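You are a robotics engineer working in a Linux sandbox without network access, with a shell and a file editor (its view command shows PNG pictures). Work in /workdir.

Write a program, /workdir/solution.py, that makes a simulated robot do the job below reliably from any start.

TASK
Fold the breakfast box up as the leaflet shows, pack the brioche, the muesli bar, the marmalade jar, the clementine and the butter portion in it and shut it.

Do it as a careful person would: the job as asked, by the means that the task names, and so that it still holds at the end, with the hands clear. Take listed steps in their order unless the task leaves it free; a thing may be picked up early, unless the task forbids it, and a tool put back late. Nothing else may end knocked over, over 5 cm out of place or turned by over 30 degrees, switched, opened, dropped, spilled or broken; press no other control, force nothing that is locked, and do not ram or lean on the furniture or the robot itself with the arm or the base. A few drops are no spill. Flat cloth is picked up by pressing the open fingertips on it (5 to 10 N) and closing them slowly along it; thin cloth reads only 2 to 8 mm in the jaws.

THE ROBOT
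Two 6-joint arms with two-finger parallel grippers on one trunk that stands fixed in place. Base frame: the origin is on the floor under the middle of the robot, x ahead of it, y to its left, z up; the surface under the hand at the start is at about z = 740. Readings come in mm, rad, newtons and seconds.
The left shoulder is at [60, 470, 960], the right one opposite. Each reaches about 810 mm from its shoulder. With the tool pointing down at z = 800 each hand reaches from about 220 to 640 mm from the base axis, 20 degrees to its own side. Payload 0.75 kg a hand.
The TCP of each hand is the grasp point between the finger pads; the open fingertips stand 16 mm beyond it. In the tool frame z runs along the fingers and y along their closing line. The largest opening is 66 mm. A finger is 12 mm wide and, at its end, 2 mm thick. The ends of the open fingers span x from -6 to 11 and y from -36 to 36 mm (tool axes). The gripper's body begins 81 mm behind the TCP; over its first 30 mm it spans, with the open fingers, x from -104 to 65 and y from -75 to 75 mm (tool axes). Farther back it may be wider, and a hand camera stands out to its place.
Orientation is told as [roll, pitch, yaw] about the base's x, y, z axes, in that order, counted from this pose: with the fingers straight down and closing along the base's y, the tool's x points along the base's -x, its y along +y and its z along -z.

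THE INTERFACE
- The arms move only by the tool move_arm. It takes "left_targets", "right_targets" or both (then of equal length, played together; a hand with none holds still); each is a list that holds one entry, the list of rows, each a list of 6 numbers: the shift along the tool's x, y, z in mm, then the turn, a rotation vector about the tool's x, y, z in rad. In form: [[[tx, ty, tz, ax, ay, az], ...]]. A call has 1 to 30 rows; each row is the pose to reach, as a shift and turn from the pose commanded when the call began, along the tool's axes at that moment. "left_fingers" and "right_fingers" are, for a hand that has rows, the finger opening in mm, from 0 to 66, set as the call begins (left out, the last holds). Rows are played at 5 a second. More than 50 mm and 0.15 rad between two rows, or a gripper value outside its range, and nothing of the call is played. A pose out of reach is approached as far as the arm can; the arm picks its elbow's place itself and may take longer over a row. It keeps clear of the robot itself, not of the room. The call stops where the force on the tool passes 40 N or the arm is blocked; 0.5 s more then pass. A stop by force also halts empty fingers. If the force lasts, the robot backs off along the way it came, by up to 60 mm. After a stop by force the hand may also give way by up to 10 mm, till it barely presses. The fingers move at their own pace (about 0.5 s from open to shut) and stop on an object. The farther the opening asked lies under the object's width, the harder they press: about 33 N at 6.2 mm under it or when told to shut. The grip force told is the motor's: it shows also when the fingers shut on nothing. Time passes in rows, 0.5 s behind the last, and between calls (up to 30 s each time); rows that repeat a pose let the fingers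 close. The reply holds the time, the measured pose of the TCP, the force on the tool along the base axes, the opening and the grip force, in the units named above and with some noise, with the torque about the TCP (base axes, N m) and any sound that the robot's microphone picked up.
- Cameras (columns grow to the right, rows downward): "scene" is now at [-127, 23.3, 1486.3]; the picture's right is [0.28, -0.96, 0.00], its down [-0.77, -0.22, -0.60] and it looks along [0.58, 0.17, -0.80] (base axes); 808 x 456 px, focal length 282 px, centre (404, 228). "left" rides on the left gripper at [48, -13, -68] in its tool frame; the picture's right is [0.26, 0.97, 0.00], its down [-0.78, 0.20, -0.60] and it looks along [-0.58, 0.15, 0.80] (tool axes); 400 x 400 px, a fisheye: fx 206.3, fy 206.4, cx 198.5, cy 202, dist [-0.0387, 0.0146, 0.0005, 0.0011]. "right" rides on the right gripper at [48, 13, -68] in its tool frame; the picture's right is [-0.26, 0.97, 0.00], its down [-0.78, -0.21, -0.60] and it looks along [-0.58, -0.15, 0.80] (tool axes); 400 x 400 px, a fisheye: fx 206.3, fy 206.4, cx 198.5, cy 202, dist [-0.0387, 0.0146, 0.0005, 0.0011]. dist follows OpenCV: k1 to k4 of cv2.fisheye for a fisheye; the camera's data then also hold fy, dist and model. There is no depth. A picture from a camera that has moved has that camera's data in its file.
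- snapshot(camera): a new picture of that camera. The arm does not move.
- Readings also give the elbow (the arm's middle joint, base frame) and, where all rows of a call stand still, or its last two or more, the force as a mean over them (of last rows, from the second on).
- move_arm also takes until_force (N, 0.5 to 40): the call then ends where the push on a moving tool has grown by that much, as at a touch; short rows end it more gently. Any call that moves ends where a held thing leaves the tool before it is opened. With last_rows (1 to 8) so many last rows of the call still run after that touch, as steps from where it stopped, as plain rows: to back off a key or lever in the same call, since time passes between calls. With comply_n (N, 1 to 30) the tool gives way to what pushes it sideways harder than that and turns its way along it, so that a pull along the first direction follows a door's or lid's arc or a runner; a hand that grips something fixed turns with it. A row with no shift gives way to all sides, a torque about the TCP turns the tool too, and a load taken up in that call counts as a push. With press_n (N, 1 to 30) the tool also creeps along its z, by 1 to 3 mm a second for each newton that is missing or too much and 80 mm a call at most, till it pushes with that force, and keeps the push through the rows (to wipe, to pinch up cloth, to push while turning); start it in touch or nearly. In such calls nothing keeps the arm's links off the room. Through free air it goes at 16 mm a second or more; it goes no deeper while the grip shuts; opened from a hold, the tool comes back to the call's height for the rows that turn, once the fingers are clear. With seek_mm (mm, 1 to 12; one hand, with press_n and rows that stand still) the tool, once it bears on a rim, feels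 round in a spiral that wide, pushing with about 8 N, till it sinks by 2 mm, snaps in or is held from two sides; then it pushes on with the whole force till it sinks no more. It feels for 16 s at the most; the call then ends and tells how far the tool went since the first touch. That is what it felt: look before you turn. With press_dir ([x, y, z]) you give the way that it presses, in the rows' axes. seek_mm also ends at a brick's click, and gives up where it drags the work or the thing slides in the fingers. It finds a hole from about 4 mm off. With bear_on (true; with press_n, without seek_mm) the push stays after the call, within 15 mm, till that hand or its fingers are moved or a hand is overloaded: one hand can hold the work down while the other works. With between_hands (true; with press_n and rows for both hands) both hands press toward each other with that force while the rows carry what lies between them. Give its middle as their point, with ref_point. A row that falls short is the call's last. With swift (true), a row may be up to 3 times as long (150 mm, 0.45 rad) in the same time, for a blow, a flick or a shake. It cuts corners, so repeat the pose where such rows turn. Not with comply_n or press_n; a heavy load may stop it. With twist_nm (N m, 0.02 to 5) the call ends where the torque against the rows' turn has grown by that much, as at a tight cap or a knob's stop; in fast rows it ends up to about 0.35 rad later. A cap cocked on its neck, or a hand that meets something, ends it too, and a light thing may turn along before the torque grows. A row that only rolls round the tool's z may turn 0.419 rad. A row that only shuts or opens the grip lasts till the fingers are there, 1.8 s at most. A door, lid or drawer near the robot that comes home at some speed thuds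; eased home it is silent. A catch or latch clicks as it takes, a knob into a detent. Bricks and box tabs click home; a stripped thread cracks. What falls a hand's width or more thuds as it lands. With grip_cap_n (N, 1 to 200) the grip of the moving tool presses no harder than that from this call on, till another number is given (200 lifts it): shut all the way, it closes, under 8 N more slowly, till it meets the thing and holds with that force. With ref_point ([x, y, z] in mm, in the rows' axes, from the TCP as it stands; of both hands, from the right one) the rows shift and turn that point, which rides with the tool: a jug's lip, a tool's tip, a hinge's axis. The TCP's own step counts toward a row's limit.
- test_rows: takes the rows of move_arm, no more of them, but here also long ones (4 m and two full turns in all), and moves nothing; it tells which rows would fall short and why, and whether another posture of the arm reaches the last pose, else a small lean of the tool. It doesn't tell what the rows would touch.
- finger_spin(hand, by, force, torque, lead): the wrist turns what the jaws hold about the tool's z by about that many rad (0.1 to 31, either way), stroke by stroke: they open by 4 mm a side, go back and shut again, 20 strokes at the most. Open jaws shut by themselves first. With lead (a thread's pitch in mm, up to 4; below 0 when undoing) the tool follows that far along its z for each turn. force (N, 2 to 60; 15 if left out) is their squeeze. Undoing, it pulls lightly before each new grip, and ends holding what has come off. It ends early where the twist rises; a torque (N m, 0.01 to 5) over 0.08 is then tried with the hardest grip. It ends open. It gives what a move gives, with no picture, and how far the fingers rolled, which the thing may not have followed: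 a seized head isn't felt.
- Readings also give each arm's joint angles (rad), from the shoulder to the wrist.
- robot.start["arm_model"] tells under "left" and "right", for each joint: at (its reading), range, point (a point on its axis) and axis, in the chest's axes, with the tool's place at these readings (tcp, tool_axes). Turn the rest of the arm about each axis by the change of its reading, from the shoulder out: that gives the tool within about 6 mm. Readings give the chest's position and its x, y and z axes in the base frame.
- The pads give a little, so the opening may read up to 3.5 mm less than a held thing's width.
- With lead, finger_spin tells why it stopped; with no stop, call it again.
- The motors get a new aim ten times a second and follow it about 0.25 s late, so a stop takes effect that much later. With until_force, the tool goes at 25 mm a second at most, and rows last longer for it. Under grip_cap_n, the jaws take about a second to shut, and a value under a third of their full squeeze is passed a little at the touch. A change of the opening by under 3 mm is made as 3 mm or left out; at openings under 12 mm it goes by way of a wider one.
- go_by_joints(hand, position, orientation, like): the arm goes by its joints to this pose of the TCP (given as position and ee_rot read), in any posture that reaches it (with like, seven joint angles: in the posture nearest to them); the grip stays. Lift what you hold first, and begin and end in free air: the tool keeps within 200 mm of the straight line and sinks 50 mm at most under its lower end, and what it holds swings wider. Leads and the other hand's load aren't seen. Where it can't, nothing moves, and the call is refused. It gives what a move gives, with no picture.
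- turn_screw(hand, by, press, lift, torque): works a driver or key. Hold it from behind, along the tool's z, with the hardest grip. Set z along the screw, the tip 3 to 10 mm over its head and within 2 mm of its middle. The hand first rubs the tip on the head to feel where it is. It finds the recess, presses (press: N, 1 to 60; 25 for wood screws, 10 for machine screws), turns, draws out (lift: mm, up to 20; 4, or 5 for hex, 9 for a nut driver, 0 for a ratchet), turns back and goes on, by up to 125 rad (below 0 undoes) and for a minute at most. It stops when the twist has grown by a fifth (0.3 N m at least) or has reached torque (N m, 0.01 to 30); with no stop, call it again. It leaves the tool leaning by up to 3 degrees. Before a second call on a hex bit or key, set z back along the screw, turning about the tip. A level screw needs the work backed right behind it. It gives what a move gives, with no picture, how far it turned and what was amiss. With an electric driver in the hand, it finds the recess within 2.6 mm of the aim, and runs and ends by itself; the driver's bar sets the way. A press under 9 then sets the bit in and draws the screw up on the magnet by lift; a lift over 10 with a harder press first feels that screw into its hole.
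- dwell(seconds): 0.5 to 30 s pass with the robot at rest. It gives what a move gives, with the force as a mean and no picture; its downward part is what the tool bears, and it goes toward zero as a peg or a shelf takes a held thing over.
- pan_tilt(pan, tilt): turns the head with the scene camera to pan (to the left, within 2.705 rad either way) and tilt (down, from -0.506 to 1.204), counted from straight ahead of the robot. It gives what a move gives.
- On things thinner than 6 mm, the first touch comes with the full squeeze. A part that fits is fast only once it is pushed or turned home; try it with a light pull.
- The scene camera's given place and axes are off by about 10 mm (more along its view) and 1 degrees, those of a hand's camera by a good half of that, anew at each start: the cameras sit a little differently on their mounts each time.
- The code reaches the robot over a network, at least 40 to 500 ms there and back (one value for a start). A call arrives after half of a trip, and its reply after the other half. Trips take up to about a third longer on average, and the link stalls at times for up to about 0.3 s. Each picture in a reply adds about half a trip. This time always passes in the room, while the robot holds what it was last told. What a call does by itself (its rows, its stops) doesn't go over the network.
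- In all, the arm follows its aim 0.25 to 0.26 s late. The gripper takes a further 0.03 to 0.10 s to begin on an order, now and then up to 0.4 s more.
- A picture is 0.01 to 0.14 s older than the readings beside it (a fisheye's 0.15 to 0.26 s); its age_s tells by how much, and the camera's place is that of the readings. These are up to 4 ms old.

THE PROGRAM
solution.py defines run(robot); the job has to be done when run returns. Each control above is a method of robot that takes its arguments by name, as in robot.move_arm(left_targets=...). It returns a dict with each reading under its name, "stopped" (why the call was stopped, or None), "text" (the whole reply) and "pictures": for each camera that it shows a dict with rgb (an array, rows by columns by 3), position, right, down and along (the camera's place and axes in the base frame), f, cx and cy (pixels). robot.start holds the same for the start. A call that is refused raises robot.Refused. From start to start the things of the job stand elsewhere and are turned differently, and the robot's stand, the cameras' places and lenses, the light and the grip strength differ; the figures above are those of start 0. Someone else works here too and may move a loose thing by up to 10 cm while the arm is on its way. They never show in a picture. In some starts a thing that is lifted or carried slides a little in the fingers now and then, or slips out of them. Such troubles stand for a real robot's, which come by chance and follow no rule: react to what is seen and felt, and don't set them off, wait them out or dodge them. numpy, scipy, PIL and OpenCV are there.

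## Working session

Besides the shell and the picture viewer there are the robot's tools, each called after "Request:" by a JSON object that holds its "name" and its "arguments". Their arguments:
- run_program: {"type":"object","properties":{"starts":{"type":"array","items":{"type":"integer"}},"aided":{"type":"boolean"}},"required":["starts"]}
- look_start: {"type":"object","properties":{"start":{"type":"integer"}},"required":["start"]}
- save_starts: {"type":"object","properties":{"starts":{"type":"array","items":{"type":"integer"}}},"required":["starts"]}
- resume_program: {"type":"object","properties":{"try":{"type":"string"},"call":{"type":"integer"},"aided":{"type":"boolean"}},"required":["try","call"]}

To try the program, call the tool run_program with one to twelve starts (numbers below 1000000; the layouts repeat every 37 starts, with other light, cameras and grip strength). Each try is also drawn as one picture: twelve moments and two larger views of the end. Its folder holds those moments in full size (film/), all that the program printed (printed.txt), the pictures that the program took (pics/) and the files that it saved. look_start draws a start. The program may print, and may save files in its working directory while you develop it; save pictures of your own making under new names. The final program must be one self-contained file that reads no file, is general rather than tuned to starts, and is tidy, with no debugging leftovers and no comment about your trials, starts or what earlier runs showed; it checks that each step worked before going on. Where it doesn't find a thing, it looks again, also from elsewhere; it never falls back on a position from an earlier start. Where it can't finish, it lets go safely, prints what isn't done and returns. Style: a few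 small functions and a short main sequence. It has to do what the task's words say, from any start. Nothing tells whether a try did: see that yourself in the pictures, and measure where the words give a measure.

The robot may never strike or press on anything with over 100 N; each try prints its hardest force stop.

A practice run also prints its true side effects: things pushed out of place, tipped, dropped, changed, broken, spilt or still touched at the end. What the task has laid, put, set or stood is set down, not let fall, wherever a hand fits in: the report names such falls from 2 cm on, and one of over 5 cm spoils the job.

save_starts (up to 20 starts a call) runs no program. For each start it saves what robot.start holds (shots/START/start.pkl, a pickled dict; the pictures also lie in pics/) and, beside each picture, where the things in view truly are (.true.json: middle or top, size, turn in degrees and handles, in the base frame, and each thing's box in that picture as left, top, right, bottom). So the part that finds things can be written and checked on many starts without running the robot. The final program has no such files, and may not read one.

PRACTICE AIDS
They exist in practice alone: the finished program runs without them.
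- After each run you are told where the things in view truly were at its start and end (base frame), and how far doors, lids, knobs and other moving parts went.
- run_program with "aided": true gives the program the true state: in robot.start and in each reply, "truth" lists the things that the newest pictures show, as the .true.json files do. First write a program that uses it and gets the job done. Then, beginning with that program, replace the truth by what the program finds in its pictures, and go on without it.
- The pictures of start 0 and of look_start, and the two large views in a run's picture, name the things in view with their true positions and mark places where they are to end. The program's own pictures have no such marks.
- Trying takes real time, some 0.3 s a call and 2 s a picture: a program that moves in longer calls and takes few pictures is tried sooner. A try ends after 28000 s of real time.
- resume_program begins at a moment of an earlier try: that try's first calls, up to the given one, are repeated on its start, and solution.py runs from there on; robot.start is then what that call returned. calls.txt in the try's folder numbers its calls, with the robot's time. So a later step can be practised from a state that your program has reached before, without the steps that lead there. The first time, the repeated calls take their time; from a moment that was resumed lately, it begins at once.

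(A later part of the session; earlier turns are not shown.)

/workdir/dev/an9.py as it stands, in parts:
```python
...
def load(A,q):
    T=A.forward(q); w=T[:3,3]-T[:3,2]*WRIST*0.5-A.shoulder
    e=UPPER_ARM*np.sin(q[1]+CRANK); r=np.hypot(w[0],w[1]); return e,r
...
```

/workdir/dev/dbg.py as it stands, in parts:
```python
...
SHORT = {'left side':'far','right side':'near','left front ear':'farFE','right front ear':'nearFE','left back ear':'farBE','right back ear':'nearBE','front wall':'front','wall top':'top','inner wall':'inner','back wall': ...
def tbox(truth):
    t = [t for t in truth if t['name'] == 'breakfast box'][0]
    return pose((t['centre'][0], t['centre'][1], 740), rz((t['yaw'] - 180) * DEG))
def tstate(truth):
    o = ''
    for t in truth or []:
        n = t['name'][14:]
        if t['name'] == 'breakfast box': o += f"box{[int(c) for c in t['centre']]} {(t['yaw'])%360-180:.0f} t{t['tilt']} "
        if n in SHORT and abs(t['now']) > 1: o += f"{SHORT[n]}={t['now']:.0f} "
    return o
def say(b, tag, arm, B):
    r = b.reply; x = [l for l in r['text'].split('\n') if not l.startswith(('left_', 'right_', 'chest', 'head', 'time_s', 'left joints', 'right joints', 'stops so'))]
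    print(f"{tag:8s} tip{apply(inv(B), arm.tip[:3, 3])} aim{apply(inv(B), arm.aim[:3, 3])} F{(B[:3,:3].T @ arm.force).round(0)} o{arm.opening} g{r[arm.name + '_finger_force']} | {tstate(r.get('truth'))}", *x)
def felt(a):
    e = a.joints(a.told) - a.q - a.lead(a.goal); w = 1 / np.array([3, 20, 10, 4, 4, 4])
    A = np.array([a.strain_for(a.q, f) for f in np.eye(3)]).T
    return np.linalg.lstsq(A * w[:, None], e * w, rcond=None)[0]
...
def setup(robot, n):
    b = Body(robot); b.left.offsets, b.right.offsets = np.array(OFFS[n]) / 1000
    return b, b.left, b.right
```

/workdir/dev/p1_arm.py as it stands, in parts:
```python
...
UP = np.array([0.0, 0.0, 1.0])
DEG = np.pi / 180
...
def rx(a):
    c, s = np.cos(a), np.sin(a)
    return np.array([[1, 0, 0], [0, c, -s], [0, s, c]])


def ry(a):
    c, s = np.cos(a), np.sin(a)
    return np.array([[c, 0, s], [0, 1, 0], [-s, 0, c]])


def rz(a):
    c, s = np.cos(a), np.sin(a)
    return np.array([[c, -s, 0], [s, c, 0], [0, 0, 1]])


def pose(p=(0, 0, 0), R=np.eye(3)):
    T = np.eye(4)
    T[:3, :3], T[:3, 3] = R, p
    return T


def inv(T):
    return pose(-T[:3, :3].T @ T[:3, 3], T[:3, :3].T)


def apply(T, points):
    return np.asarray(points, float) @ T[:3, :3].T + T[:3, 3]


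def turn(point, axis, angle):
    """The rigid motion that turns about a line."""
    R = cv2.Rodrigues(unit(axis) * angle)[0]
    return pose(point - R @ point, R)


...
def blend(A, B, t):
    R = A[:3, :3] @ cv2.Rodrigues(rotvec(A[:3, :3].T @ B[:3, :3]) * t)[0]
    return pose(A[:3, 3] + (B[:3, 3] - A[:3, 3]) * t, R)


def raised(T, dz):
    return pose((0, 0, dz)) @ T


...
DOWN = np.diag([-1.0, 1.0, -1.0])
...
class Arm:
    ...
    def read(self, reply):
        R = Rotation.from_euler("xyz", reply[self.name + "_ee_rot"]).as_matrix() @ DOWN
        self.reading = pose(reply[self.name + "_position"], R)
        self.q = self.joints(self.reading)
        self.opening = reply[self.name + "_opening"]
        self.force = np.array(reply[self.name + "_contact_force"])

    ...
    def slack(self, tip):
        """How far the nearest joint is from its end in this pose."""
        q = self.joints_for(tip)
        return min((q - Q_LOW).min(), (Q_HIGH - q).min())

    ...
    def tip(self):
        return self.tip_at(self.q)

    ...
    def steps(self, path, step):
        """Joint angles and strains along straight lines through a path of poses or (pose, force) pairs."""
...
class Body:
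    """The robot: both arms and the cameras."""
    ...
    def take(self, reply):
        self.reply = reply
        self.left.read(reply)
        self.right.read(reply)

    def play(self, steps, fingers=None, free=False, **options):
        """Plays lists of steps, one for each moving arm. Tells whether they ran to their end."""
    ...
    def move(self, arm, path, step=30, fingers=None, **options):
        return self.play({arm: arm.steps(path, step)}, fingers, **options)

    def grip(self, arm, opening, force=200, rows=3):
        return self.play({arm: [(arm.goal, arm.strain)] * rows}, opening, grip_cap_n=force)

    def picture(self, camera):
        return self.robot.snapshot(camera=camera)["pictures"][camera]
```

Request:
{"name": "resume_program", "arguments": {"try": "018_start12", "call": 39, "aided": true}}

```text
start 12: the program ran to its end; ended at 213 s after 33 calls; force stops 0; side effects: bb box is still touched; picture: runs/020_start12/film.png
truly, at the start (base frame, mm): breakfast box middle [323.0, -70.0, 741.0], turned -174.0 degrees; brioche middle [386.0, 334.0, 757.0], turned -118.0 degrees; breakfast box inside top [323.0, -72.0, 743.0], turned -174.0 degrees; muesli bar middle [596.0, 299.0, 749.0], turned 87.0 degrees; marmalade jar middle [608.0, 126.0, 760.0], turned 90.0 degrees; clementine middle [518.0, 130.0, 759.0], turned 10.0 degrees; butter portion middle [489.0, 202.0, 748.0], turned 21.0 degrees; breakfast box back wall middle [337.0, -195.0, 741.0], turned to -0.0 degrees (shut 90.0, open 0.0); breakfast box left side middle [453.0, -56.0, 741.0], turned to 0.0 degrees (shut 90.0, open 0.0); breakfast box front wall middle [309.0, 55.0, 741.0], turned to -0.0 degrees (shut 90.0, open 0.0); breakfast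 box right side middle [193.0, -85.0, 741.0], turned to 0.0 degrees (shut 90.0, open 0.0); breakfast box left back ear middle [466.0, -178.0, 741.0], turned to 0.0 degrees (shut 90.0, open 0.0); breakfast box wall top middle [305.0, 87.0, 741.0], turned to -0.0 degrees (shut 90.0, open 0.0); breakfast box left front ear middle [439.0, 66.0, 741.0], turned to -0.0 degrees (shut 90.0, open 0.0); breakfast box right back ear middle [206.0, -207.0, 741.0], turned to 0.0 degrees (shut 90.0, open 0.0); breakfast box right front ear middle [180.0, 37.0, 741.0], turned to -0.0 degrees (shut 90.0, open 0.0)
truly, at the end (base frame, mm): breakfast box middle [311.0, -75.0, 741.0], turned -177.0 degrees; brioche middle [386.0, 334.0, 757.0], turned -118.0 degrees; breakfast box inside top [312.0, -77.0, 743.0], turned -177.0 degrees; muesli bar middle [596.0, 299.0, 749.0], turned 87.0 degrees; marmalade jar middle [608.0, 126.0, 760.0], turned 90.0 degrees; clementine middle [518.0, 130.0, 759.0], turned 10.0 degrees; breakfast box front wall middle [305.0, 50.0, 742.0], turned to 0.0 degrees (shut 90.0, open 0.0); breakfast box left back ear middle [404.0, -171.0, 779.0], turned to 75.3 degrees (shut 90.0, open 0.0); breakfast box right side middle [181.0, -82.0, 742.0], turned to 0.0 degrees (shut 90.0, open 0.0); breakfast box wall top middle [303.0, 83.0, 742.0], turned to -0.0 degrees (shut 90.0, open 0.0); breakfast box right front ear middle [175.0, 40.0, 742.0], turned to 0.0 degrees (shut 90.0, open 0.0); breakfast box left side middle [425.0, -69.0, 768.0], turned to 66.3 degrees (shut 90.0, open 0.0); breakfast box inner wall middle [301.0, 115.0, 742.0], turned to -0.0 degrees (shut 90.0, open 0.0); breakfast box left lid wing middle [445.0, -318.0, 742.0], turned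 to 0.0 degrees (shut 90.0, open 0.0); breakfast box back wall middle [318.0, -201.0, 741.0], turned to 0.0 degrees (shut 90.0, open 0.0); breakfast box right back ear middle [188.0, -205.0, 742.0], turned to 0.0 degrees (shut 90.0, open 0.0)
truly, parts that move: breakfast box back wall turns from 90 (shut) to 0 (open) degrees: -0 at the start, -0 to -0 on the way, 0 at the end; breakfast box left side turns from 90 (shut) to 0 (open) degrees: 0 at the start, 0 to 126 on the way, 66.3 at the end; breakfast box front wall turns from 90 (shut) to 0 (open) degrees: -0 at the start, -0 to -0 on the way, 0 at the end; breakfast box right side turns from 90 (shut) to 0 (open) degrees: 0 at the start, 0 to 0 on the way, 0 at the end; breakfast box left back ear turns from 90 (shut) to 0 (open) degrees: 0 at the start, 0 to 136 on the way, 75.3 at the end; breakfast box wall top turns from 90 (shut) to 0 (open) degrees: -0 at the start, -0 to -0 on the way, -0 at the end; breakfast box left front ear turns from 90 (shut) to 0 (open) degrees: -0 at the start, -0 to -0 on the way, 0 at the end; breakfast box right back ear turns from 90 (shut) to 0 (open) degrees: 0 at the start, 0 to 0 on the way, 0 at the end
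start [157.8 -57.6  43.4] [ 0.9  0.4 -4.4] ar=63  
130 [ 81.3 -62.7  41.8] [-2.   1.  -6.4] ar=124  
rest [158.6 -60.   40.2] [-1.5 -1.2  0.1] ar=67  
130 [ 81.2 -63.   41.5] [-1.9  0.9 -2.6] ar=124  
w3 [ 80.7 -63.1  41.2] [-1.9  0.9 -3.5] ar=125  
rest [158.6 -59.3  39.6] [ 0.  -0.3 -0.4] ar=73  
130 [ 80.5 -62.7  40.3] [-2.3  0.3 -3.4] ar=126  
w10 [ 80.3 -62.8  40.2] [-2.4  0.2 -3.8] ar=126  
rest [158.7 -59.3  40.3] [-0.7 -0.8  0.7] ar=74  
130 [ 80.3 -63.   40.6] [-1.8  1.  -5.5] ar=126  
w30 [ 80.  -63.1  40.4] [-1.9  0.9 -5.3] ar=126  
rest [158.1 -60.2  40.3] [-1.1 -1.   1.5] ar=74  
130 [ 79.9 -63.2  40.3] [-2.6  0.5 -7.8] ar=126  
rest [159.4 -59.7  40.1] [-1.1 -0.9  0.8] ar=74  
130 [ 80.2 -63.1  41. ] [-2.2  0.6 -3.8] ar=125  
rest [159.8 -61.6  40. ] [-1.5 -0.6 -2.4] ar=74  
30 [  91.5 -134.3   41.9] [-0.6  2.1 -6.6] arBE=22 far=93  
rest [ 125.8 -128.9   39.8] [-1.1 -1.1 -7.1] arBE=8 far=74  
60 [  73.7 -117.4   40.2] [  0.1   2.  -10.7] arBE=60 far=91  
rest [ 133.9 -126.1   39.2] [-0.3  0.2 -9.7] arBE=28 far=75  
90 [ 67.1 -95.   39. ] [-1.4 -0.5  2.2] arBE=95 far=74  
rest [ 128.2 -129.7   39. ] [-0.3  0.  -8.8] arBE=47 far=71  
120 [ 71.6 -75.   39.4] [-0.7  0.2 -0.7] arBE=121 far=70  
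rest [ 133.8 -125.6   41.1] [  0.5   0.7 -12.9] arBE=61 far=70  
120 [ 71.9 -74.4  39.7] [-0.6  0.3 -2.9] arBE=121 far=69  
w20 [ 71.8 -74.5  39.8] [-0.3  0.5 -1.7] arBE=121 far=69  
rest [ 134.2 -125.9   41.4] [ 0.2  0.4 -5.7] arBE=71 far=69  
140 [ 80.9 -64.   40. ] [-1.  -0.1  2.1] arBE=136 far=66  
rest [ 134.  -125.7   40.4] [ 0.1  0.3 -8.5] arBE=75 far=66
```

```bash
cd /workdir
cat > dev/lay.py <<'E'
import json,glob,numpy as np
for s in range(37):
    T={}
    for f in glob.glob(f'shots/{s}/pics/*.true.json'):
        d=json.load(open(f)); d=d if isinstance(d,list) else d.get('things',d)
        for t in d: T[t['name']]=t
    b=T['breakfast box']; l=T.get('leaflet')
    o=f"{s:2d} box {b['centre'][0]:.0f},{b['centre'][1]:.0f} {b['yaw']%360-180:4.0f} | "
    if l:
        a=np.radians(l['yaw']+90); n=np.array([np.cos(a),np.sin(a)]); t=np.array([-n[1],n[0]]); c=np.array(l['centre'][:2])-n*96.5
        o+=f"leaf {np.degrees(a):4.0f} {(c+t*210).round()} {(c-t*210).round()} "
    o+=' | '+' '.join('%d,%d'%tuple(T[k]['centre'][:2]) for k in ('brioche','muesli bar','marmalade jar','clementine','butter portion') if k in T)
    print(o)
E
python dev/lay.py
```

```text
 0 box 353,-138  -31 |  | 341,111 425,137 556,177 549,100 258,223
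 1 box 452,-145  -11 |  | 305,127 440,258 509,284 574,181 498,153
 2 box 338,-170    1 |  | 429,167 643,125 527,84 575,-78 275,125
 3 box 427,-372  -35 |  | 413,128 468,-38 576,115 365,-37 580,-35
 4 box 487,-150   11 |  | 332,200 428,296 603,285 690,212 554,146
 5 box 334,-258    1 |  | 384,14 463,160 603,-69 302,114 510,-24
 6 box 347,-245  -42 |  | 345,165 577,59 452,134 310,18 452,12
 7 box 435,-220   14 |  | 386,236 514,193 598,91 305,34 303,155
 8 box 417,-275   -7 |  | 323,23 467,167 573,77 511,-9 294,124
 9 box 331,-234  -30 |  | 566,-22 305,159 427,38 290,43 413,117
10 box 264,-195  -15 |  | 520,138 335,146 547,-38 412,190 246,107
11 box 418,-91  -10 |  | 334,310 325,193 458,267 586,126 232,42
12 box 323,-70    6 |  | 386,334 596,299 608,126 518,130 489,202
13 box 427,-178    0 |  | 333,143 447,148 568,164 578,85 249,5
14 box 383,-285   18 | leaf   -9 [675. -40.] [ 609. -455.]  | 333,151 450,67 569,118 539,-74 334,17
15 box 354,-222  -28 |  | 377,76 452,243 551,125 481,157 280,189
16 box 409,-96  -19 |  | 305,179 596,196 399,350 500,303 490,191
17 box 360,-182  -11 |  | 480,138 288,126 543,260 375,284 581,125
18 box 370,-246  -24 |  | 322,50 396,57 471,135 621,-82 365,205
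19 box 342,-70   11 |  | 490,267 566,85 583,169 623,247 439,167
20 box 454,-276   20 |  | 324,71 622,163 561,-19 443,70 349,205
21 box 407,-193   -3 |  | 589,277 377,296 437,172 598,182 511,112
22 box 380,-331  -14 |  | 354,172 451,-13 580,3 472,167 221,26
23 box 326,-124  -10 |  | 585,60 499,195 380,283 608,209 249,243
24 box 406,-31  -23 |  | 273,241 464,245 608,202 612,114 543,386
25 box 379,-175   12 |  | 342,240 370,100 591,244 520,116 505,250
26 box 423,-117  -12 |  | 413,219 411,337 664,177 554,393 271,197
27 box 444,-135  -29 |  | 430,244 661,137 343,110 560,228 452,152
28 box 388,-158  -19 |  | 304,268 440,236 461,119 536,92 527,223
29 box 432,-232   -9 |  | 317,50 415,135 489,151 597,176 271,152
30 box 364,-286  -28 |  | 318,40 444,91 627,123 531,-10 407,-8
31 box 419,-119   18 |  | 455,224 647,191 519,369 317,364 259,217
32 box 416,-218  -25 |  | 309,101 481,190 630,215 588,85 279,12
33 box 360,-122    7 |  | 311,176 549,118 570,228 396,250 497,183
34 box 371,-163   15 |  | 568,87 575,221 357,248 537,323 310,177
35 box 432,-177   16 |  | 327,107 444,116 604,47 466,262 243,132
36 box 425,-339   -3 |  | 343,-73 612,-90 545,87 475,-1 685,-175
```

```bash
cd /workdir && cat dev/vis0.py && cat > dev/top.py <<'E'
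import sys,pickle,numpy as np,cv2
ims=[]
for s in sys.argv[1:]:
    p=pickle.load(open(f'shots/{s}/start.pkl','rb'))['pictures']['scene']
    k=3.2; X,Y=np.meshgrid(np.arange(900,50,-k),np.arange(550,-850,-k),indexing='ij')
    d=np.stack([X,Y,X*0+740],-1)-p['position']; z=d@p['along']
    im=cv2.remap(p['rgb'],(p['cx']+p['f']*(d@p['right'])/z).astype('f4'),(p['cy']+p['f']*(d@p['down'])/z).astype('f4'),1)[...,::-1].copy()
    for x in (200,400,600,800): im[int((900-x)/k),::3]=(0,0,255)
    for y in (-600,-400,-200,0,200,400): im[::3,int((550-y)/k)]=(0,0,255) if y else (0,255,0)
    cv2.putText(im,s,(5,20),0,.7,(0,255,255),2); ims.append(im)
cv2.imwrite('view/top.png',np.vstack([np.hstack(ims[i:i+4]) for i in range(0,len(ims),4)]))
E
python dev/top.py 10 12 23 9 5 2 19 6 0 15 4 20 3 24 36 22
```

```text
import numpy as np, cv2, json
from scipy.spatial.transform import Rotation as Rot
from scipy.optimize import least_squares
def load(path):
    p=json.load(open(path[:-4]+'.json')); p['rgb']=cv2.imread(path)[:,:,::-1].copy()
    return p
def camT(p):
    T=np.eye(4); T[:3,:3]=np.array([p['right'],p['down'],p['along']]).T; T[:3,3]=p['position']
    U,_,V=np.linalg.svd(T[:3,:3]); T[:3,:3]=U@V
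    return T
def proj(p,T,X):
    c=(X-T[:3,3])@T[:3,:3]
    if 'dist' not in p: return np.stack([p['cx']+p['f']*c[...,0]/c[...,2],p['cy']+p['f']*c[...,1]/c[...,2]],-1)
    r=np.hypot(c[...,0],c[...,1])+1e-9; t=np.arctan2(r,c[...,2]); k=p['dist']; t2=t*t
    d=t*(1+t2*(k[0]+t2*(k[1]+t2*(k[2]+t2*k[3]))))/r
    return np.stack([p['cx']+p['f']*d*c[...,0],p['cy']+p['fy']*d*c[...,1]],-1)
def boxT(x,y,yawdeg,z=740):
    T=np.eye(4); T[:3,:3]=Rot.from_euler('z',yawdeg-180,degrees=True).as_matrix(); T[:3,3]=[x,y,z]; return T
def rect(p,Tc,u0,u1,v0,v1,s=2,z=3):
    # picture: up = +u, left = +v
    v,u=np.meshgrid(np.arange(v1,v0,-1/s),np.arange(u1,u0,-1/s))
    m=proj(p,Tc,np.stack([u,v,0*u+z],-1)).astype(np.float32)
    return cv2.remap(p['rgb'],m[...,0],m[...,1],cv2.INTER_CUBIC)
```

View /workdir/view/top.png

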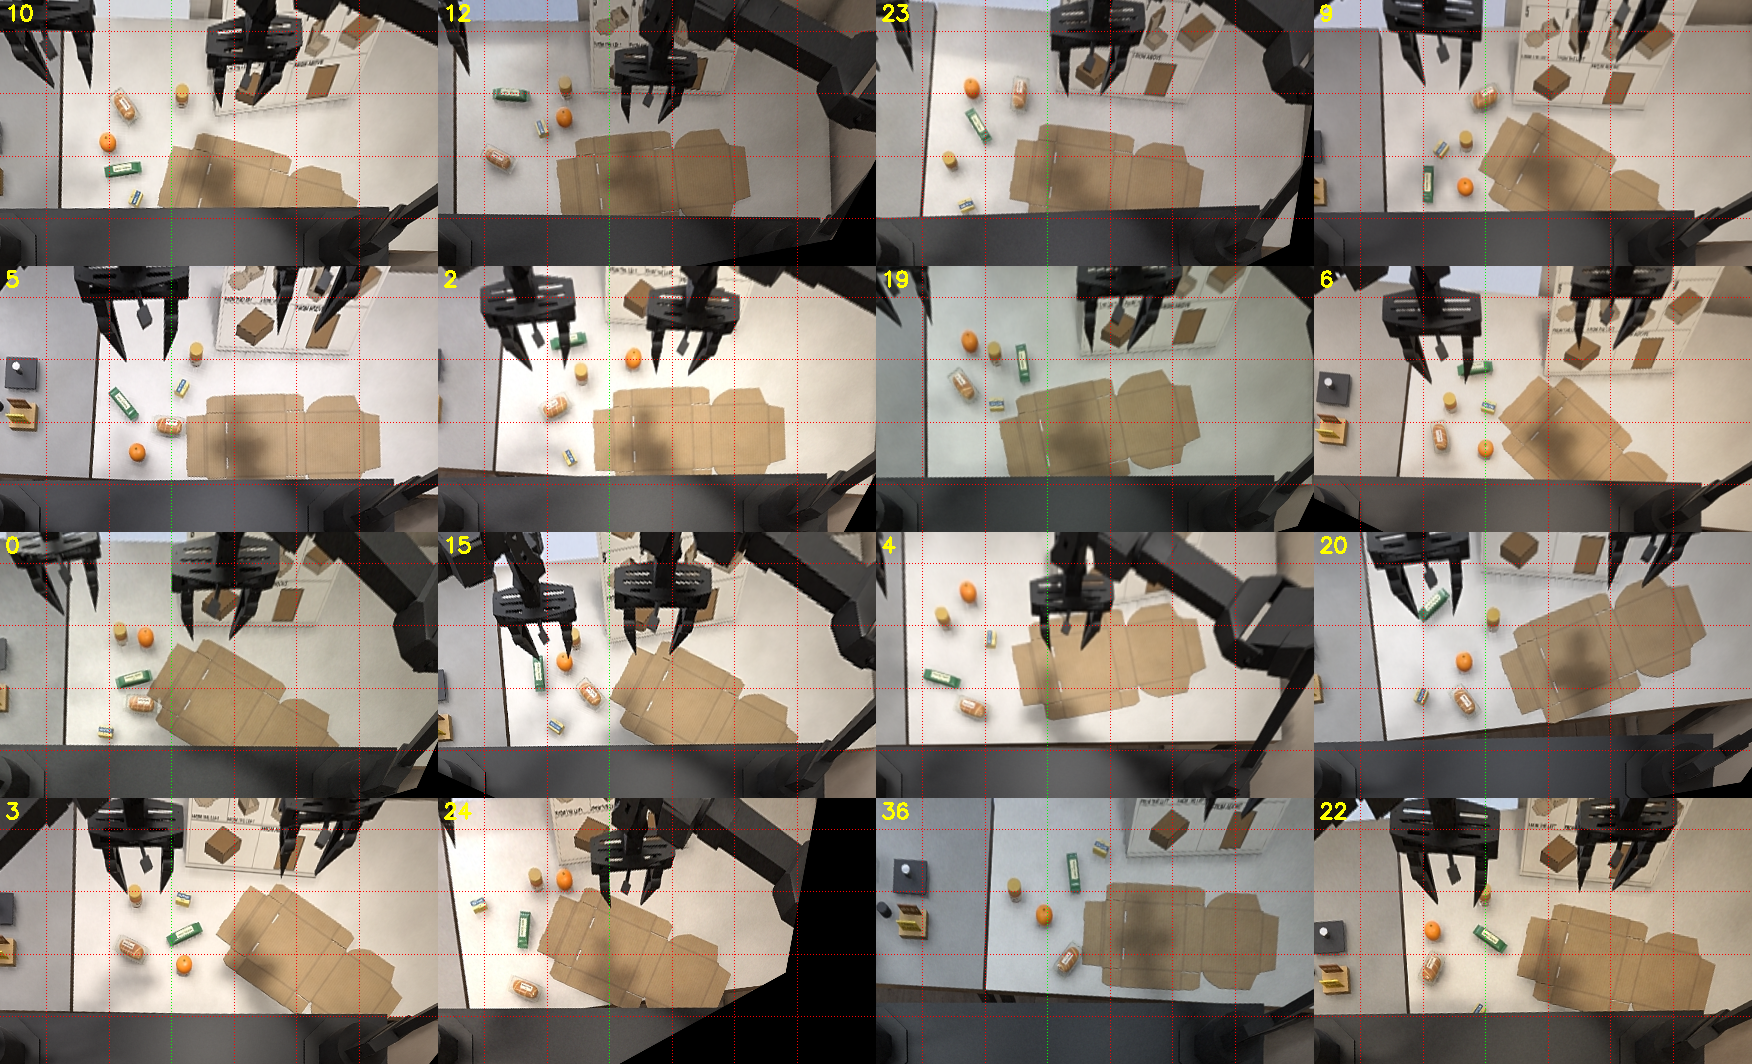

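```bash
cd /workdir && cat > dev/e14.py <<'E'
def run(robot):
    b, L, R = setup(robot, 12)
    B = tbox(robot.start['truth'])
    b.move(L, [raised(L.tip, 100), pose((330, 350, 950), DOWN)])
    def at(u, v, z, lean=0): return B @ pose((u, v, z), ry(lean * DEG) @ rx(15 * DEG) @ rz(-90 * DEG) @ DOWN)
    def rep(tag):
        Bn = tbox(b.reply['truth']); print(tag, apply(inv(Bn), R.tip[:3, 3]), R.opening, tstate(b.reply['truth']), b.reply['stopped'] or '')
    b.move(R, [at(150, -60, 80)], fingers=0, free=True); b.move(R, [at(150, -60, 40)], free=True); rep('start')
    for u in (128, 124, 120, 116, 112, 108, 104, 100, 90):
        b.move(R, [at(u, -60, 40, 25)], step=4); rep(u)
    b.move(R, [at(150, -60, 40), at(150, -60, 100)], free=True); rep('off')
    B = tbox(b.reply['truth'])
    a = [t['now'] for t in b.reply['truth'] if t['name'].endswith('left side')][0] + 5
    S = B @ turn(np.array([101.5, 0, 1.5]), (0, -1, 0), a * DEG)
    def ear(e, depth): return S @ turn(np.array([0, -93.2, 1.5]), (-1, 0, 0), e * DEG) @ pose((157.7 - depth, -125, 1.5), ry(90 * DEG) @ rz(-90 * DEG) @ DOWN)
    print([R.slack(ear(e, 20)) for e in (0, 50, 100, 150)])
    b.move(R, [ear(0, -30), ear(0, 20)], fingers=30, free=True); b.grip(R, 0, 10); rep('grip')
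    for e in (30, 60, 90, 120, 145):
        b.move(R, [ear(e - 20, 20), ear(e - 10, 20), ear(e, 20)]); rep(e)
    robot.dwell(seconds=4); b.grip(R, 12); b.move(R, [ear(130, 5), ear(120, -30)]); rep('rest')
E
cat dev/p1_arm.py dev/dbg.py dev/e14.py > solution.py
```

```text
(no output)
```

Request:
{"name": "resume_program", "arguments": {"try": "018_start12", "call": 39, "aided": true}}

```text
start 12: the program ran to its end; ended at 107 s after 23 calls; force stops 0; side effects: bb box left back ear is still touched; picture: runs/021_start12/film.png
truly, at the start (base frame, mm): breakfast box middle [323.0, -70.0, 741.0], turned -174.0 degrees; brioche middle [386.0, 334.0, 757.0], turned -118.0 degrees; breakfast box inside top [323.0, -72.0, 743.0], turned -174.0 degrees; muesli bar middle [596.0, 299.0, 749.0], turned 87.0 degrees; marmalade jar middle [608.0, 126.0, 760.0], turned 90.0 degrees; clementine middle [518.0, 130.0, 759.0], turned 10.0 degrees; butter portion middle [489.0, 202.0, 748.0], turned 21.0 degrees; breakfast box back wall middle [337.0, -195.0, 741.0], turned to -0.0 degrees (shut 90.0, open 0.0); breakfast box left side middle [453.0, -56.0, 741.0], turned to 0.0 degrees (shut 90.0, open 0.0); breakfast box front wall middle [309.0, 55.0, 741.0], turned to -0.0 degrees (shut 90.0, open 0.0); breakfast box right side middle [193.0, -85.0, 741.0], turned to 0.0 degrees (shut 90.0, open 0.0); breakfast box left back ear middle [466.0, -178.0, 741.0], turned to 0.0 degrees (shut 90.0, open 0.0); breakfast box wall top middle [305.0, 87.0, 741.0], turned to -0.0 degrees (shut 90.0, open 0.0); breakfast box left front ear middle [439.0, 66.0, 741.0], turned to -0.0 degrees (shut 90.0, open 0.0); breakfast box right back ear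 middle [206.0, -207.0, 741.0], turned to 0.0 degrees (shut 90.0, open 0.0); breakfast box right front ear middle [180.0, 37.0, 741.0], turned to -0.0 degrees (shut 90.0, open 0.0)
truly, at the end (base frame, mm): breakfast box middle [264.0, -65.0, 742.0], turned -178.0 degrees; brioche middle [386.0, 334.0, 757.0], turned -118.0 degrees; breakfast box inside top [264.0, -66.0, 743.0], turned -178.0 degrees; muesli bar middle [596.0, 299.0, 749.0], turned 87.0 degrees; marmalade jar middle [608.0, 126.0, 760.0], turned 90.0 degrees; clementine middle [518.0, 130.0, 759.0], turned 10.0 degrees; butter portion middle [489.0, 202.0, 748.0], turned 21.0 degrees; breakfast box left back ear middle [366.0, -178.0, 775.0], turned to 36.4 degrees (shut 90.0, open 0.0); breakfast box back wall middle [268.0, -190.0, 742.0], turned to -0.3 degrees (shut 90.0, open 0.0); breakfast box left side middle [377.0, -60.0, 768.0], turned to 65.7 degrees (shut 90.0, open 0.0); breakfast box left lid wing middle [393.0, -310.0, 742.0], turned to 0.0 degrees (shut 90.0, open 0.0); breakfast box lid middle [273.0, -311.0, 742.0], turned to 0.2 degrees (shut 90.0, open 0.0); breakfast box right back ear middle [138.0, -192.0, 742.0], turned to 0.0 degrees (shut 90.0, open 0.0); breakfast box left front ear middle [373.0, 62.0, 768.0], turned to 0.0 degrees (shut 90.0, open 0.0); breakfast box right lid wing middle [153.0, -319.0, 742.0], turned to 0.0 degrees (shut 90.0, open 0.0); breakfast box right side middle [133.0, -69.0, 742.0], turned to 0.0 degrees (shut 90.0, open 0.0)
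truly, parts that move: breakfast box back wall turns from 90 (shut) to 0 (open) degrees: -0 at the start, -0.3 to -0 on the way, -0.3 at the end; breakfast box left side turns from 90 (shut) to 0 (open) degrees: 0 at the start, 0 to 67.4 on the way, 65.7 at the end; breakfast box front wall turns from 90 (shut) to 0 (open) degrees: -0 at the start, -0 to 0.1 on the way, 0.1 at the end; breakfast box right side turns from 90 (shut) to 0 (open) degrees: 0 at the start, 0 to 0 on the way, 0 at the end; breakfast box left back ear turns from 90 (shut) to 0 (open) degrees: 0 at the start, 0 to 52.5 on the way, 36.4 at the end; breakfast box wall top turns from 90 (shut) to 0 (open) degrees: -0 at the start, -0 to -0 on the way, -0 at the end; breakfast box left front ear turns from 90 (shut) to 0 (open) degrees: -0 at the start, -0 to -0 on the way, 0 at the end; breakfast box right back ear turns from 90 (shut) to 0 (open) degrees: 0 at the start, 0 to 0 on the way, 0 at the end
start [152.5 -64.3  43.6] 0.0 box[310, -70, 742] 3 t0 far=63  
128 [131.8 -62.3  40.6] 0.0 box[306, -71, 742] 3 t0 far=63  
124 [132.2 -63.   40.4] 0.0 box[303, -72, 742] 3 t0 far=63  
120 [132.2 -62.9  40.2] 0.0 box[298, -72, 741] 3 t0 far=63  
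116 [131.5 -63.3  40.4] 0.0 box[295, -72, 741] 3 t0 far=63  
112 [132.1 -63.1  40.3] 0.0 box[290, -72, 742] 3 t0 far=63  
108 [133.1 -62.7  40.2] 0.0 box[285, -72, 741] 3 t0 far=63  
104 [132.7 -62.4  40.1] 0.0 box[282, -73, 741] 3 t0 far=63  
100 [132.4 -62.5  40.4] 0.0 box[279, -73, 742] 3 t0 far=63  
90 [131.7 -64.6  41.1] 0.0 box[268, -73, 741] 4 t0 far=63  
off [190.8 -65.3  99. ] 0.0 box[268, -73, 742] 4 t0 far=63  
[np.float64(0.4544693195689544), np.float64(0.08356461216458433), np.float64(0.49177824925919), np.float64(0.39322739866745815)]
grip [ 112.6 -124.    33.9] 15.0 box[268, -73, 742] 4 t0 far=63  
30 [ 100.4 -120.5   41. ] 2.2 box[269, -71, 742] 3 t0 farBE=28 far=67  
60 [  90.8 -110.2   44. ] 2.2 box[270, -70, 742] 2 t0 farBE=52 far=67  
90 [  90.8 -111.1   44. ] 2.2 box[270, -69, 742] 2 t0 farBE=52 far=67  
120 [  90.8 -111.    44.6] 2.2 box[270, -69, 742] 2 t0 farBE=52 far=67  
145 [  90.2 -111.1   44.8] 2.2 box[271, -69, 742] 2 t0 farBE=52 far=67  
rest [  98.9 -115.9   46.7] 12.3 box[264, -65, 742] 2 t0 farBE=36 far=66
```

```bash
cd /workdir
python - <<'E'
s=open('dev/dbg.py').read()
s=s.replace('''    return pose((t['centre'][0], t['centre'][1], 740), rz((t['yaw'] - 180) * DEG))''','''    B = pose((t['centre'][0], t['centre'][1], 740), rz((t['yaw'] - 180) * DEG))
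    H = {SHORT[x['name'][14:]]: x for x in truth if x['name'][14:] in SHORT}
    P = [((0, 0), t['centre'])] + [(FLAT[k], x['centre']) for k, x in H.items() if k in FLAT and x['centre'][2] < 746]
    if len(P) > 2:
        f = lambda d: np.r_[np.concatenate([(apply(B @ pose((d[0], d[1], 0), rz(d[2] * DEG)), (*p, 0)) - c)[:2] for p, c in P]), d[2]]
        d = least_squares(f, np.zeros(3), loss='cauchy').x
        B = B @ pose((d[0], d[1], 0), rz(d[2] * DEG))
    return B
FLAT = dict(far=(130.5, 0), near=(-130.5, 0), front=(0, 125.6), back=(0, -125.6), lid=(0, -246.1), flap=(0, -362.7))
def tang(b, k): return ([t['now'] for t in b.reply['truth'] if SHORT.get(t['name'][14:]) == k] + [np.nan])[0]''')
s+='''_play = Body.play
def _play2(self, *a, **k):
    ok = _play(self, *a, **k)
    if not ok: print('  !!', *[l[:160] for l in self.reply['text'].split('\\n') if 'reach' in l or 'stopped' in l])
    return ok
Body.play = _play2
'''
open('dev/dbg.py','w').write(s)
E
cat > dev/e15.py <<'E'
def run(robot):
    b, L, R = setup(robot, 26)
    B = tbox(robot.start['truth'])
    b.play({L: L.steps([pose((330, 450, 1000), DOWN)], 35), R: R.steps([pose((330, -500, 1000), DOWN)], 35)}, free=True)
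    G = pose((0, -70, 0), DOWN)
    b.move(R, [raised(B @ G, 100)], free=True); b.move(R, [raised(B @ G, 15)], free=True)
    W = pose((400, -280, 740))
    b.move(R, [raised(B @ G, 3), (raised(B @ G, 3), -6 * UP)], step=6)
    b.move(R, [(raised(blend(B, W, t) @ G, 3), -6 * UP) for t in (.25, .5, .75, 1)], step=12); say(b, 'drag', R, W)
    b.move(R, [raised(R.tip, 3), raised(R.tip, 30), pose((380, -520, 1000), DOWN)], free=True)
    robot.pan_tilt(pan=-0.45, tilt=0.9); b.picture('scene'); b.picture('right'); b.take(robot.dwell(seconds=.5))
    def rep(tag):
        Bn = tbox(b.reply['truth']); print(tag, apply(inv(Bn) @ R.tip, [0, -R.opening / 2, 0]), apply(inv(Bn) @ R.tip, [0, R.opening / 2, 0]), R.opening, b.reply['right_finger_force'], (Bn[:3, :3].T @ felt(R)).round(), tstate(b.reply['truth']))
    for top in (6, 12, 18, 24, 30):
        B = tbox(b.reply['truth'])
        def at(z, lean, w=66, u=98.5): return B @ pose((u, 0, z), ry(lean * DEG) @ rz(-90 * DEG) @ DOWN) @ pose((0, w / 2, 0))
        b.move(R, [at(70, 2.5), at(12, 2.5)], fingers=66, free=True); b.move(R, [at(3, 2.5), (at(3, 2.5), -7 * UP)], step=4)
        b.grip(R, 0, 5); rep('pinch')
        for a in range(3, top + 1, 3):
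            b.move(R, [(at(3, -a, R.opening, 159.6 - R.opening), -7 * UP)], step=4)
            if a > top - 6: rep(a)
        robot.dwell(seconds=3); b.grip(R, 66); b.move(R, [raised(R.tip, 20)], step=8); rep('rest')
        if tang(b, 'far') > 6: break
E
cat dev/p1_arm.py dev/dbg.py dev/e15.py > solution.py
```

```text
(no output)
```

Request:
{"name": "run_program", "arguments": {"starts": [26], "aided": true}}

```text
start 26: the program ran to its end; ended at 149 s after 70 calls; force stops 0; side effects: none; picture: runs/022_start26/film.png
truly, at the start (base frame, mm): breakfast box middle [423.0, -117.0, 741.0], turned 168.0 degrees; brioche middle [413.0, 219.0, 757.0], turned -7.0 degrees; breakfast box inside top [422.0, -119.0, 743.0], turned 168.0 degrees; muesli bar middle [411.0, 337.0, 749.0], turned 127.0 degrees; marmalade jar middle [664.0, 177.0, 760.0], turned 74.0 degrees; clementine middle [554.0, 393.0, 759.0], turned 70.0 degrees; butter portion middle [271.0, 197.0, 748.0], turned 11.0 degrees; breakfast box right side middle [295.0, -90.0, 741.0], turned to 0.0 degrees (shut 90.0, open 0.0); breakfast box right front ear middle [320.0, 30.0, 741.0], turned to -0.0 degrees (shut 90.0, open 0.0); breakfast box right back ear middle [270.0, -210.0, 741.0], turned to 0.0 degrees (shut 90.0, open 0.0); breakfast box front wall middle [449.0, 6.0, 741.0], turned to -0.0 degrees (shut 90.0, open 0.0); breakfast box wall top middle [455.0, 38.0, 741.0], turned to -0.0 degrees (shut 90.0, open 0.0); breakfast box back wall middle [397.0, -240.0, 741.0], turned to -0.0 degrees (shut 90.0, open 0.0); breakfast box inner wall middle [462.0, 69.0, 741.0], turned to -0.0 degrees (shut 90.0, open 0.0); breakfast box right lid wing middle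 [254.0, -337.0, 741.0], turned to 0.0 degrees (shut 90.0, open 0.0); breakfast box left side middle [551.0, -144.0, 741.0], turned to 0.0 degrees (shut 90.0, open 0.0)
truly, at the end (base frame, mm): breakfast box middle [465.0, -215.0, 742.0], turned 168.0 degrees; brioche middle [413.0, 219.0, 757.0], turned -7.0 degrees; breakfast box inside top [465.0, -217.0, 743.0], turned 168.0 degrees; muesli bar middle [411.0, 337.0, 749.0], turned 127.0 degrees; marmalade jar middle [664.0, 177.0, 760.0], turned 74.0 degrees; clementine middle [554.0, 393.0, 759.0], turned 70.0 degrees; butter portion middle [271.0, 197.0, 748.0], turned 11.0 degrees; breakfast box left side middle [593.0, -242.0, 741.0], turned to -0.0 degrees (shut 90.0, open 0.0); breakfast box left back ear middle [567.0, -362.0, 742.0], turned to 0.1 degrees (shut 90.0, open 0.0); breakfast box left front ear middle [618.0, -122.0, 742.0], turned to 0.1 degrees (shut 90.0, open 0.0); breakfast box back wall middle [439.0, -338.0, 741.0], turned to -0.0 degrees (shut 90.0, open 0.0); breakfast box front wall middle [491.0, -92.0, 742.0], turned to 0.0 degrees (shut 90.0, open 0.0); breakfast box wall top middle [498.0, -61.0, 742.0], turned to -0.0 degrees (shut 90.0, open 0.0); leaflet middle [795.0, -106.0, 873.0], turned -76.0 degrees; breakfast box left lid wing middle [530.0, -485.0, 742.0], turned to 0.0 degrees (shut 90.0, open 0.0); breakfast box inner wall middle [504.0, -29.0, 742.0], turned to 0.0 degrees (shut 90.0, open 0.0)
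truly, parts that move: breakfast box right side turns from 90 (shut) to 0 (open) degrees: 0 at the start, 0 to 0 on the way, 0 at the end; breakfast box right front ear turns from 90 (shut) to 0 (open) degrees: -0 at the start, -0 to -0 on the way, -0 at the end; breakfast box right back ear turns from 90 (shut) to 0 (open) degrees: 0 at the start, 0 to 0 on the way, 0 at the end; breakfast box front wall turns from 90 (shut) to 0 (open) degrees: -0 at the start, -0 to -0 on the way, 0 at the end; breakfast box wall top turns from 90 (shut) to 0 (open) degrees: -0 at the start, -0 to -0 on the way, -0 at the end; breakfast box back wall turns from 90 (shut) to 0 (open) degrees: -0 at the start, -0 to -0 on the way, -0 at the end; breakfast box inner wall turns from 90 (shut) to 0 (open) degrees: -0 at the start, -0 to -0 on the way, 0 at the end; breakfast box right lid wing turns from 90 (shut) to 0 (open) degrees: 0 at the start, 0 to 0 on the way, 0 at the end
drag     tip[ -0.8 -60.1   5.1] aim[  0. -70.   3.] F[3. 5. 6.] o65.2 g0.0 | box[419, -226, 742] -8 t0 
pinch [100.5  -0.3   4.3] [162.7  -0.1   1.7] 62.3 4.2 [-0. -0. -9.] box[420, -226, 741] -8 t0 
3 [100.5  -0.2   4.8] [148.3   0.1   7.2] 47.9 0.7 [ 1.  0. -8.] box[421, -226, 741] -9 t0 
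6 [104.2   0.2   4.6] [137.1   0.7   7.8] 33.1 1.4 [ 2. -0. -8.] box[430, -225, 741] -9 t0 
rest [102.7  -3.3  24.4] [168.2  -3.4  31.8] 65.9 0.0 [ 1.  1. -4.] box[423, -225, 742] -9 t0 
pinch [101.8  -1.    4.6] [159.4  -0.8   2. ] 57.6 4.5 [  1.   1. -14.] box[426, -225, 741] -9 t0 
9 [102.9  -1.3   5.1] [142.7  -0.9  11.1] 40.3 0.9 [ 1.  0. -5.] box[428, -225, 741] -9 t0 
12 [119.4  -1.8   5.1] [139.2  -1.6   9.2] 20.2 0.2 [ 0.  0. -3.] box[431, -225, 741] -9 t0 
rest [118.1  -2.5  23.7] [182.3  -3.3  38.4] 65.9 0.0 [-0. -0. -2.] box[418, -225, 742] -9 t0 
pinch [100.5   1.4   4.6] [164.5   1.6   2. ] 64.1 2.7 [  0.   0. -12.] box[418, -225, 741] -9 t0 
15 [124.5  -2.    4.7] [124.5  -2.    4.7] 0.0 2.3 [  4.   1. -11.] box[449, -221, 742] -10 t0 
18 [124.6  -1.9   5. ] [124.6  -1.9   5. ] 0.0 2.9 [ 3.  1. -6.] box[450, -221, 741] -10 t0 
rest [119.2  -0.6  25. ] [181.5  -0.1  46.4] 65.9 0.0 [-1. -1.  3.] box[435, -222, 742] -10 t0 
pinch [101.5  -0.1   4.6] [162.   -0.2   1.9] 60.5 3.4 [  0.   1. -13.] box[437, -222, 741] -10 t0 
21 [125.8  -2.3   5.2] [125.8  -2.3   5.2] 0.0 11.1 [ 2. -0. -7.] box[467, -218, 741] -11 t0 
24 [126.   -2.2   5. ] [126.   -2.2   5. ] 0.0 10.8 [ 2.  0. -3.] box[467, -218, 741] -11 t0 
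rest [123.6  -1.   24.8] [183.1  -0.4  53.1] 65.9 0.1 [-0. -0.  5.] box[453, -218, 742] -11 t0 
pinch [100.4   0.6   4.7] [163.3   0.7   2. ] 63.0 3.4 [  0.   0. -11.] box[454, -218, 741] -11 t0 
27 [132.6  -3.5   5.2] [132.6  -3.5   5.2] 0.0 14.9 [ 1.  0. -2.] box[478, -215, 741] -12 t0 
30 [132.4  -3.5   5.2] [132.4  -3.5   5.2] 0.0 15.6 [ 1. -0.  1.] box[478, -215, 741] -12 t0 
rest [130.7  -2.8  24.7] [186.5  -3.   59. ] 65.5 0.0 [-0. -0.  2.] box[465, -215, 742] -12 t0
```

```bash
cd /workdir && cat > dev/e16.py <<'E'
def run(robot):
    b, L, R = setup(robot, 26)
    B = tbox(robot.start['truth'])
    b.play({L: L.steps([pose((330, 450, 1000), DOWN)], 35), R: R.steps([pose((330, -500, 1000), DOWN)], 35)}, free=True)
    G = pose((0, -70, 0), DOWN)
    b.move(R, [raised(B @ G, 100)], free=True); b.move(R, [raised(B @ G, 15)], free=True)
    W = pose((400, -280, 740))
    b.move(R, [raised(B @ G, 4)], step=6)
    def rep(tag):
        Bn = tbox(b.reply['truth']); print(tag, apply(inv(Bn) @ R.tip, [0, -R.opening / 2, 0]), apply(inv(Bn) @ R.tip, [0, R.opening / 2, 0]), R.opening, b.reply['right_finger_force'], R.force, felt(R), tstate(b.reply['truth']))
    b.play({R: [(R.goal, R.strain)] * 8}, press_n=6); say(b, 'press', R, B)
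    for t in np.arange(1, 9) / 8:
        b.move(R, [raised(blend(B, W, t) @ G, 4)], step=6, press_n=6); rep(t)
    say(b, 'drag', R, W)
    for P in (6, 15):
        b.play({R: [(R.goal, R.strain)] * 8}, press_n=P, fingers=66, grip_cap_n=200); rep('P%d' % P)
        for w in (60, 54, 48):
            b.grip(R, w); rep(w)
    b.move(R, [raised(R.aim, 30)]); say(b, 'up', R, W)
    b.move(R, [raised(R.aim, 30)], free=True)
    b.move(R, [pose((380, -520, 1000), DOWN)], free=True, fingers=66)
    robot.pan_tilt(pan=-0.45, tilt=0.9); b.picture('scene'); b.picture('right'); b.take(robot.dwell(seconds=.5))
E
cat dev/p1_arm.py dev/dbg.py dev/e16.py > solution.py
```

```text
(no output)
```

Request:
{"name": "run_program", "arguments": {"starts": [26], "aided": true}}

```text
start 26: the program ran to its end; ended at 46 s after 28 calls; force stops 0; side effects: none; picture: runs/023_start26/film.png
truly, at the start (base frame, mm): breakfast box middle [423.0, -117.0, 741.0], turned 168.0 degrees; brioche middle [413.0, 219.0, 757.0], turned -7.0 degrees; breakfast box inside top [422.0, -119.0, 743.0], turned 168.0 degrees; muesli bar middle [411.0, 337.0, 749.0], turned 127.0 degrees; marmalade jar middle [664.0, 177.0, 760.0], turned 74.0 degrees; clementine middle [554.0, 393.0, 759.0], turned 70.0 degrees; butter portion middle [271.0, 197.0, 748.0], turned 11.0 degrees; breakfast box right side middle [295.0, -90.0, 741.0], turned to 0.0 degrees (shut 90.0, open 0.0); breakfast box right front ear middle [320.0, 30.0, 741.0], turned to -0.0 degrees (shut 90.0, open 0.0); breakfast box right back ear middle [270.0, -210.0, 741.0], turned to 0.0 degrees (shut 90.0, open 0.0); breakfast box front wall middle [449.0, 6.0, 741.0], turned to -0.0 degrees (shut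 90.0, open 0.0); breakfast box wall top middle [455.0, 38.0, 741.0], turned to -0.0 degrees (shut 90.0, open 0.0); breakfast box back wall middle [397.0, -240.0, 741.0], turned to -0.0 degrees (shut 90.0, open 0.0); breakfast box inner wall middle [462.0, 69.0, 741.0], turned to -0.0 degrees (shut 90.0, open 0.0); breakfast box right lid wing middle [254.0, -337.0, 741.0], turned to 0.0 degrees (shut 90.0, open 0.0); breakfast box left side middle [551.0, -144.0, 741.0], turned to 0.0 degrees (shut 90.0, open 0.0)
truly, at the end (base frame, mm): breakfast box middle [420.0, -247.0, 742.0], turned 173.0 degrees; brioche middle [413.0, 219.0, 757.0], turned -7.0 degrees; breakfast box inside top [419.0, -249.0, 743.0], turned 173.0 degrees; muesli bar middle [411.0, 337.0, 749.0], turned 127.0 degrees; marmalade jar middle [664.0, 177.0, 760.0], turned 74.0 degrees; clementine middle [554.0, 393.0, 759.0], turned 70.0 degrees; butter portion middle [271.0, 197.0, 748.0], turned 11.0 degrees; breakfast box lid middle [389.0, -492.0, 741.0], turned to 0.0 degrees (shut 90.0, open 0.0); breakfast box lid flap middle [375.0, -607.0, 741.0], turned to -0.0 degrees (shut 90.0, open 0.0); breakfast box right lid wing middle [270.0, -480.0, 742.0], turned to 0.0 degrees (shut 90.0, open 0.0); breakfast box left lid wing middle [508.0, -510.0, 742.0], turned to 0.0 degrees (shut 90.0, open 0.0); breakfast box back wall middle [404.0, -372.0, 741.0], turned to 0.0 degrees (shut 90.0, open 0.0); breakfast box right back ear middle [275.0, -353.0, 742.0], turned to 0.0 degrees (shut 90.0, open 0.0); breakfast box left back ear middle [534.0, -385.0, 742.0], turned to 0.0 degrees (shut 90.0, open 0.0); name card middle [328.0, 696.0, 766.0], turned -85.0 degrees; name card middle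 [376.0, 701.0, 766.0], turned -85.0 degrees
truly, parts that move: breakfast box right side turns from 90 (shut) to 0 (open) degrees: 0 at the start, 0 to 0 on the way, 0 at the end; breakfast box right front ear turns from 90 (shut) to 0 (open) degrees: -0 at the start, -0 to -0 on the way, -0 at the end; breakfast box right back ear turns from 90 (shut) to 0 (open) degrees: 0 at the start, 0 to 0 on the way, 0 at the end; breakfast box front wall turns from 90 (shut) to 0 (open) degrees: -0 at the start, -0 to -0 on the way, -0 at the end; breakfast box wall top turns from 90 (shut) to 0 (open) degrees: -0 at the start, -0 to -0 on the way, -0 at the end; breakfast box back wall turns from 90 (shut) to 0 (open) degrees: -0 at the start, -0 to -0 on the way, 0 at the end; breakfast box inner wall turns from 90 (shut) to 0 (open) degrees: -0 at the start, -0 to -0 on the way, -0 at the end; breakfast box right lid wing turns from 90 (shut) to 0 (open) degrees: 0 at the start, 0 to 0 on the way, 0 at the end
press    tip[ -0.1 -70.6   3.8] aim[  0. -70.   4.] F[1. 1. 9.] o65.9 g0.1 | box[423, -117, 741] -12 t0 
0.125 [  -0.4 -105.9    4.1] [ -2.  -40.7   5.7] 65.2 0.1 [3.  7.5 6.9] [-0.6 -4.8  0.6] box[423, -121, 741] -12 t0 
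0.25 [   0.1 -107.7    4.1] [ -2.7 -43.    6.2] 64.8 0.0 [3.1 8.8 9.7] [-0.9 -6.3  0. ] box[422, -135, 741] -11 t0 
0.375 [  -0.3 -110.2    4.4] [ -3.8 -45.6   6.2] 64.8 0.1 [3.5 7.7 8.8] [-0.7 -6.  -0.4] box[422, -154, 742] -10 t0 
0.5 [  -0.  -112.8    4.5] [ -4.5 -48.1   6. ] 64.8 0.1 [4.1 7.4 9.4] [-0.6 -5.8 -0.8] box[421, -173, 741] -9 t0 
0.625 [   0.1 -115.2    4.6] [ -5.7 -50.7   6.2] 64.8 0.0 [4.  7.3 9.7] [-0.9 -6.1  0.6] box[420, -191, 742] -9 t0 
0.75 [  -0.2 -117.8    4.8] [ -7.  -53.4   6.4] 64.8 0.1 [ 3.2  8.  10.7] [-0.8 -5.7 -2.7] box[421, -209, 741] -8 t0 
0.875 [  -0.3 -121.     4.7] [ -8.4 -56.8   6.1] 64.8 0.1 [ 3.2  7.5 10.4] [-1.5 -6.5  2.2] box[420, -227, 742] -8 t0 
1.0 [  -0.2 -124.7    4.8] [ -9.1 -60.6   5.8] 64.8 0.1 [ 2.9  6.3 10.6] [-0.8 -6.2 -1. ] box[419, -244, 741] -7 t0 
drag     tip[  3.  -55.1   5.3] aim[  0. -70.   4.] F[ 3.  6. 11.] o64.8 g0.1 | box[419, -244, 741] -7 t0 
P6 [  -0.2 -124.6    4.8] [ -9.2 -60.4   5.8] 64.8 0.1 [2.2 5.7 9.2] [-0.8 -6.2 -0.8] box[419, -244, 742] -7 t0 
60 [  -0.4 -124.7    4.9] [ -8.4 -66.3   5.9] 59.0 0.0 [ 1.5  5.3 13.2] [-1.6 -5.1  1.8] box[419, -244, 742] -7 t0 
54 [  -0.3 -124.6    4.7] [ -7.4 -71.8   5.7] 53.3 0.1 [ 0.6  3.7 13.3] [-2.3 -4.   3.4] box[419, -244, 742] -7 t0 
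48 [  -0.6 -124.7    4.8] [ -6.9 -76.9   5.6] 48.2 0.0 [ 0.3  2.3 12.3] [-2.5 -3.   4. ] box[420, -244, 742] -7 t0 
P15 [  -0.1 -126.7    4.4] [ -8.4 -62.1   5.3] 65.2 0.0 [-3.9  1.9 13.7] [-2.7 -4.2  6.1] box[420, -248, 742] -7 t0 
60 [  -0.2 -126.8    4.9] [ -7.8 -67.1   5.7] 60.1 0.1 [-1.9  1.9 15.8] [-2.5 -3.1  5. ] box[420, -248, 742] -7 t0 
54 [   0.2 -126.5    4.7] [ -6.4 -72.5   5.3] 54.4 0.6 [-2.9  0.4 18.7] [-3.  -2.1  6.1] box[420, -248, 742] -7 t0 
48 [   0.2 -126.5    4.7] [ -5.6 -78.3   5.3] 48.6 0.6 [-2.9 -1.7 20.1] [-3.1 -1.   5.4] box[420, -247, 742] -7 t0 
up       tip[ -1.  -69.9  21.5] aim[  0. -70.  34.] F[-1.  0. -5.] o48.2 g0.1 | box[420, -247, 742] -7 t0
```

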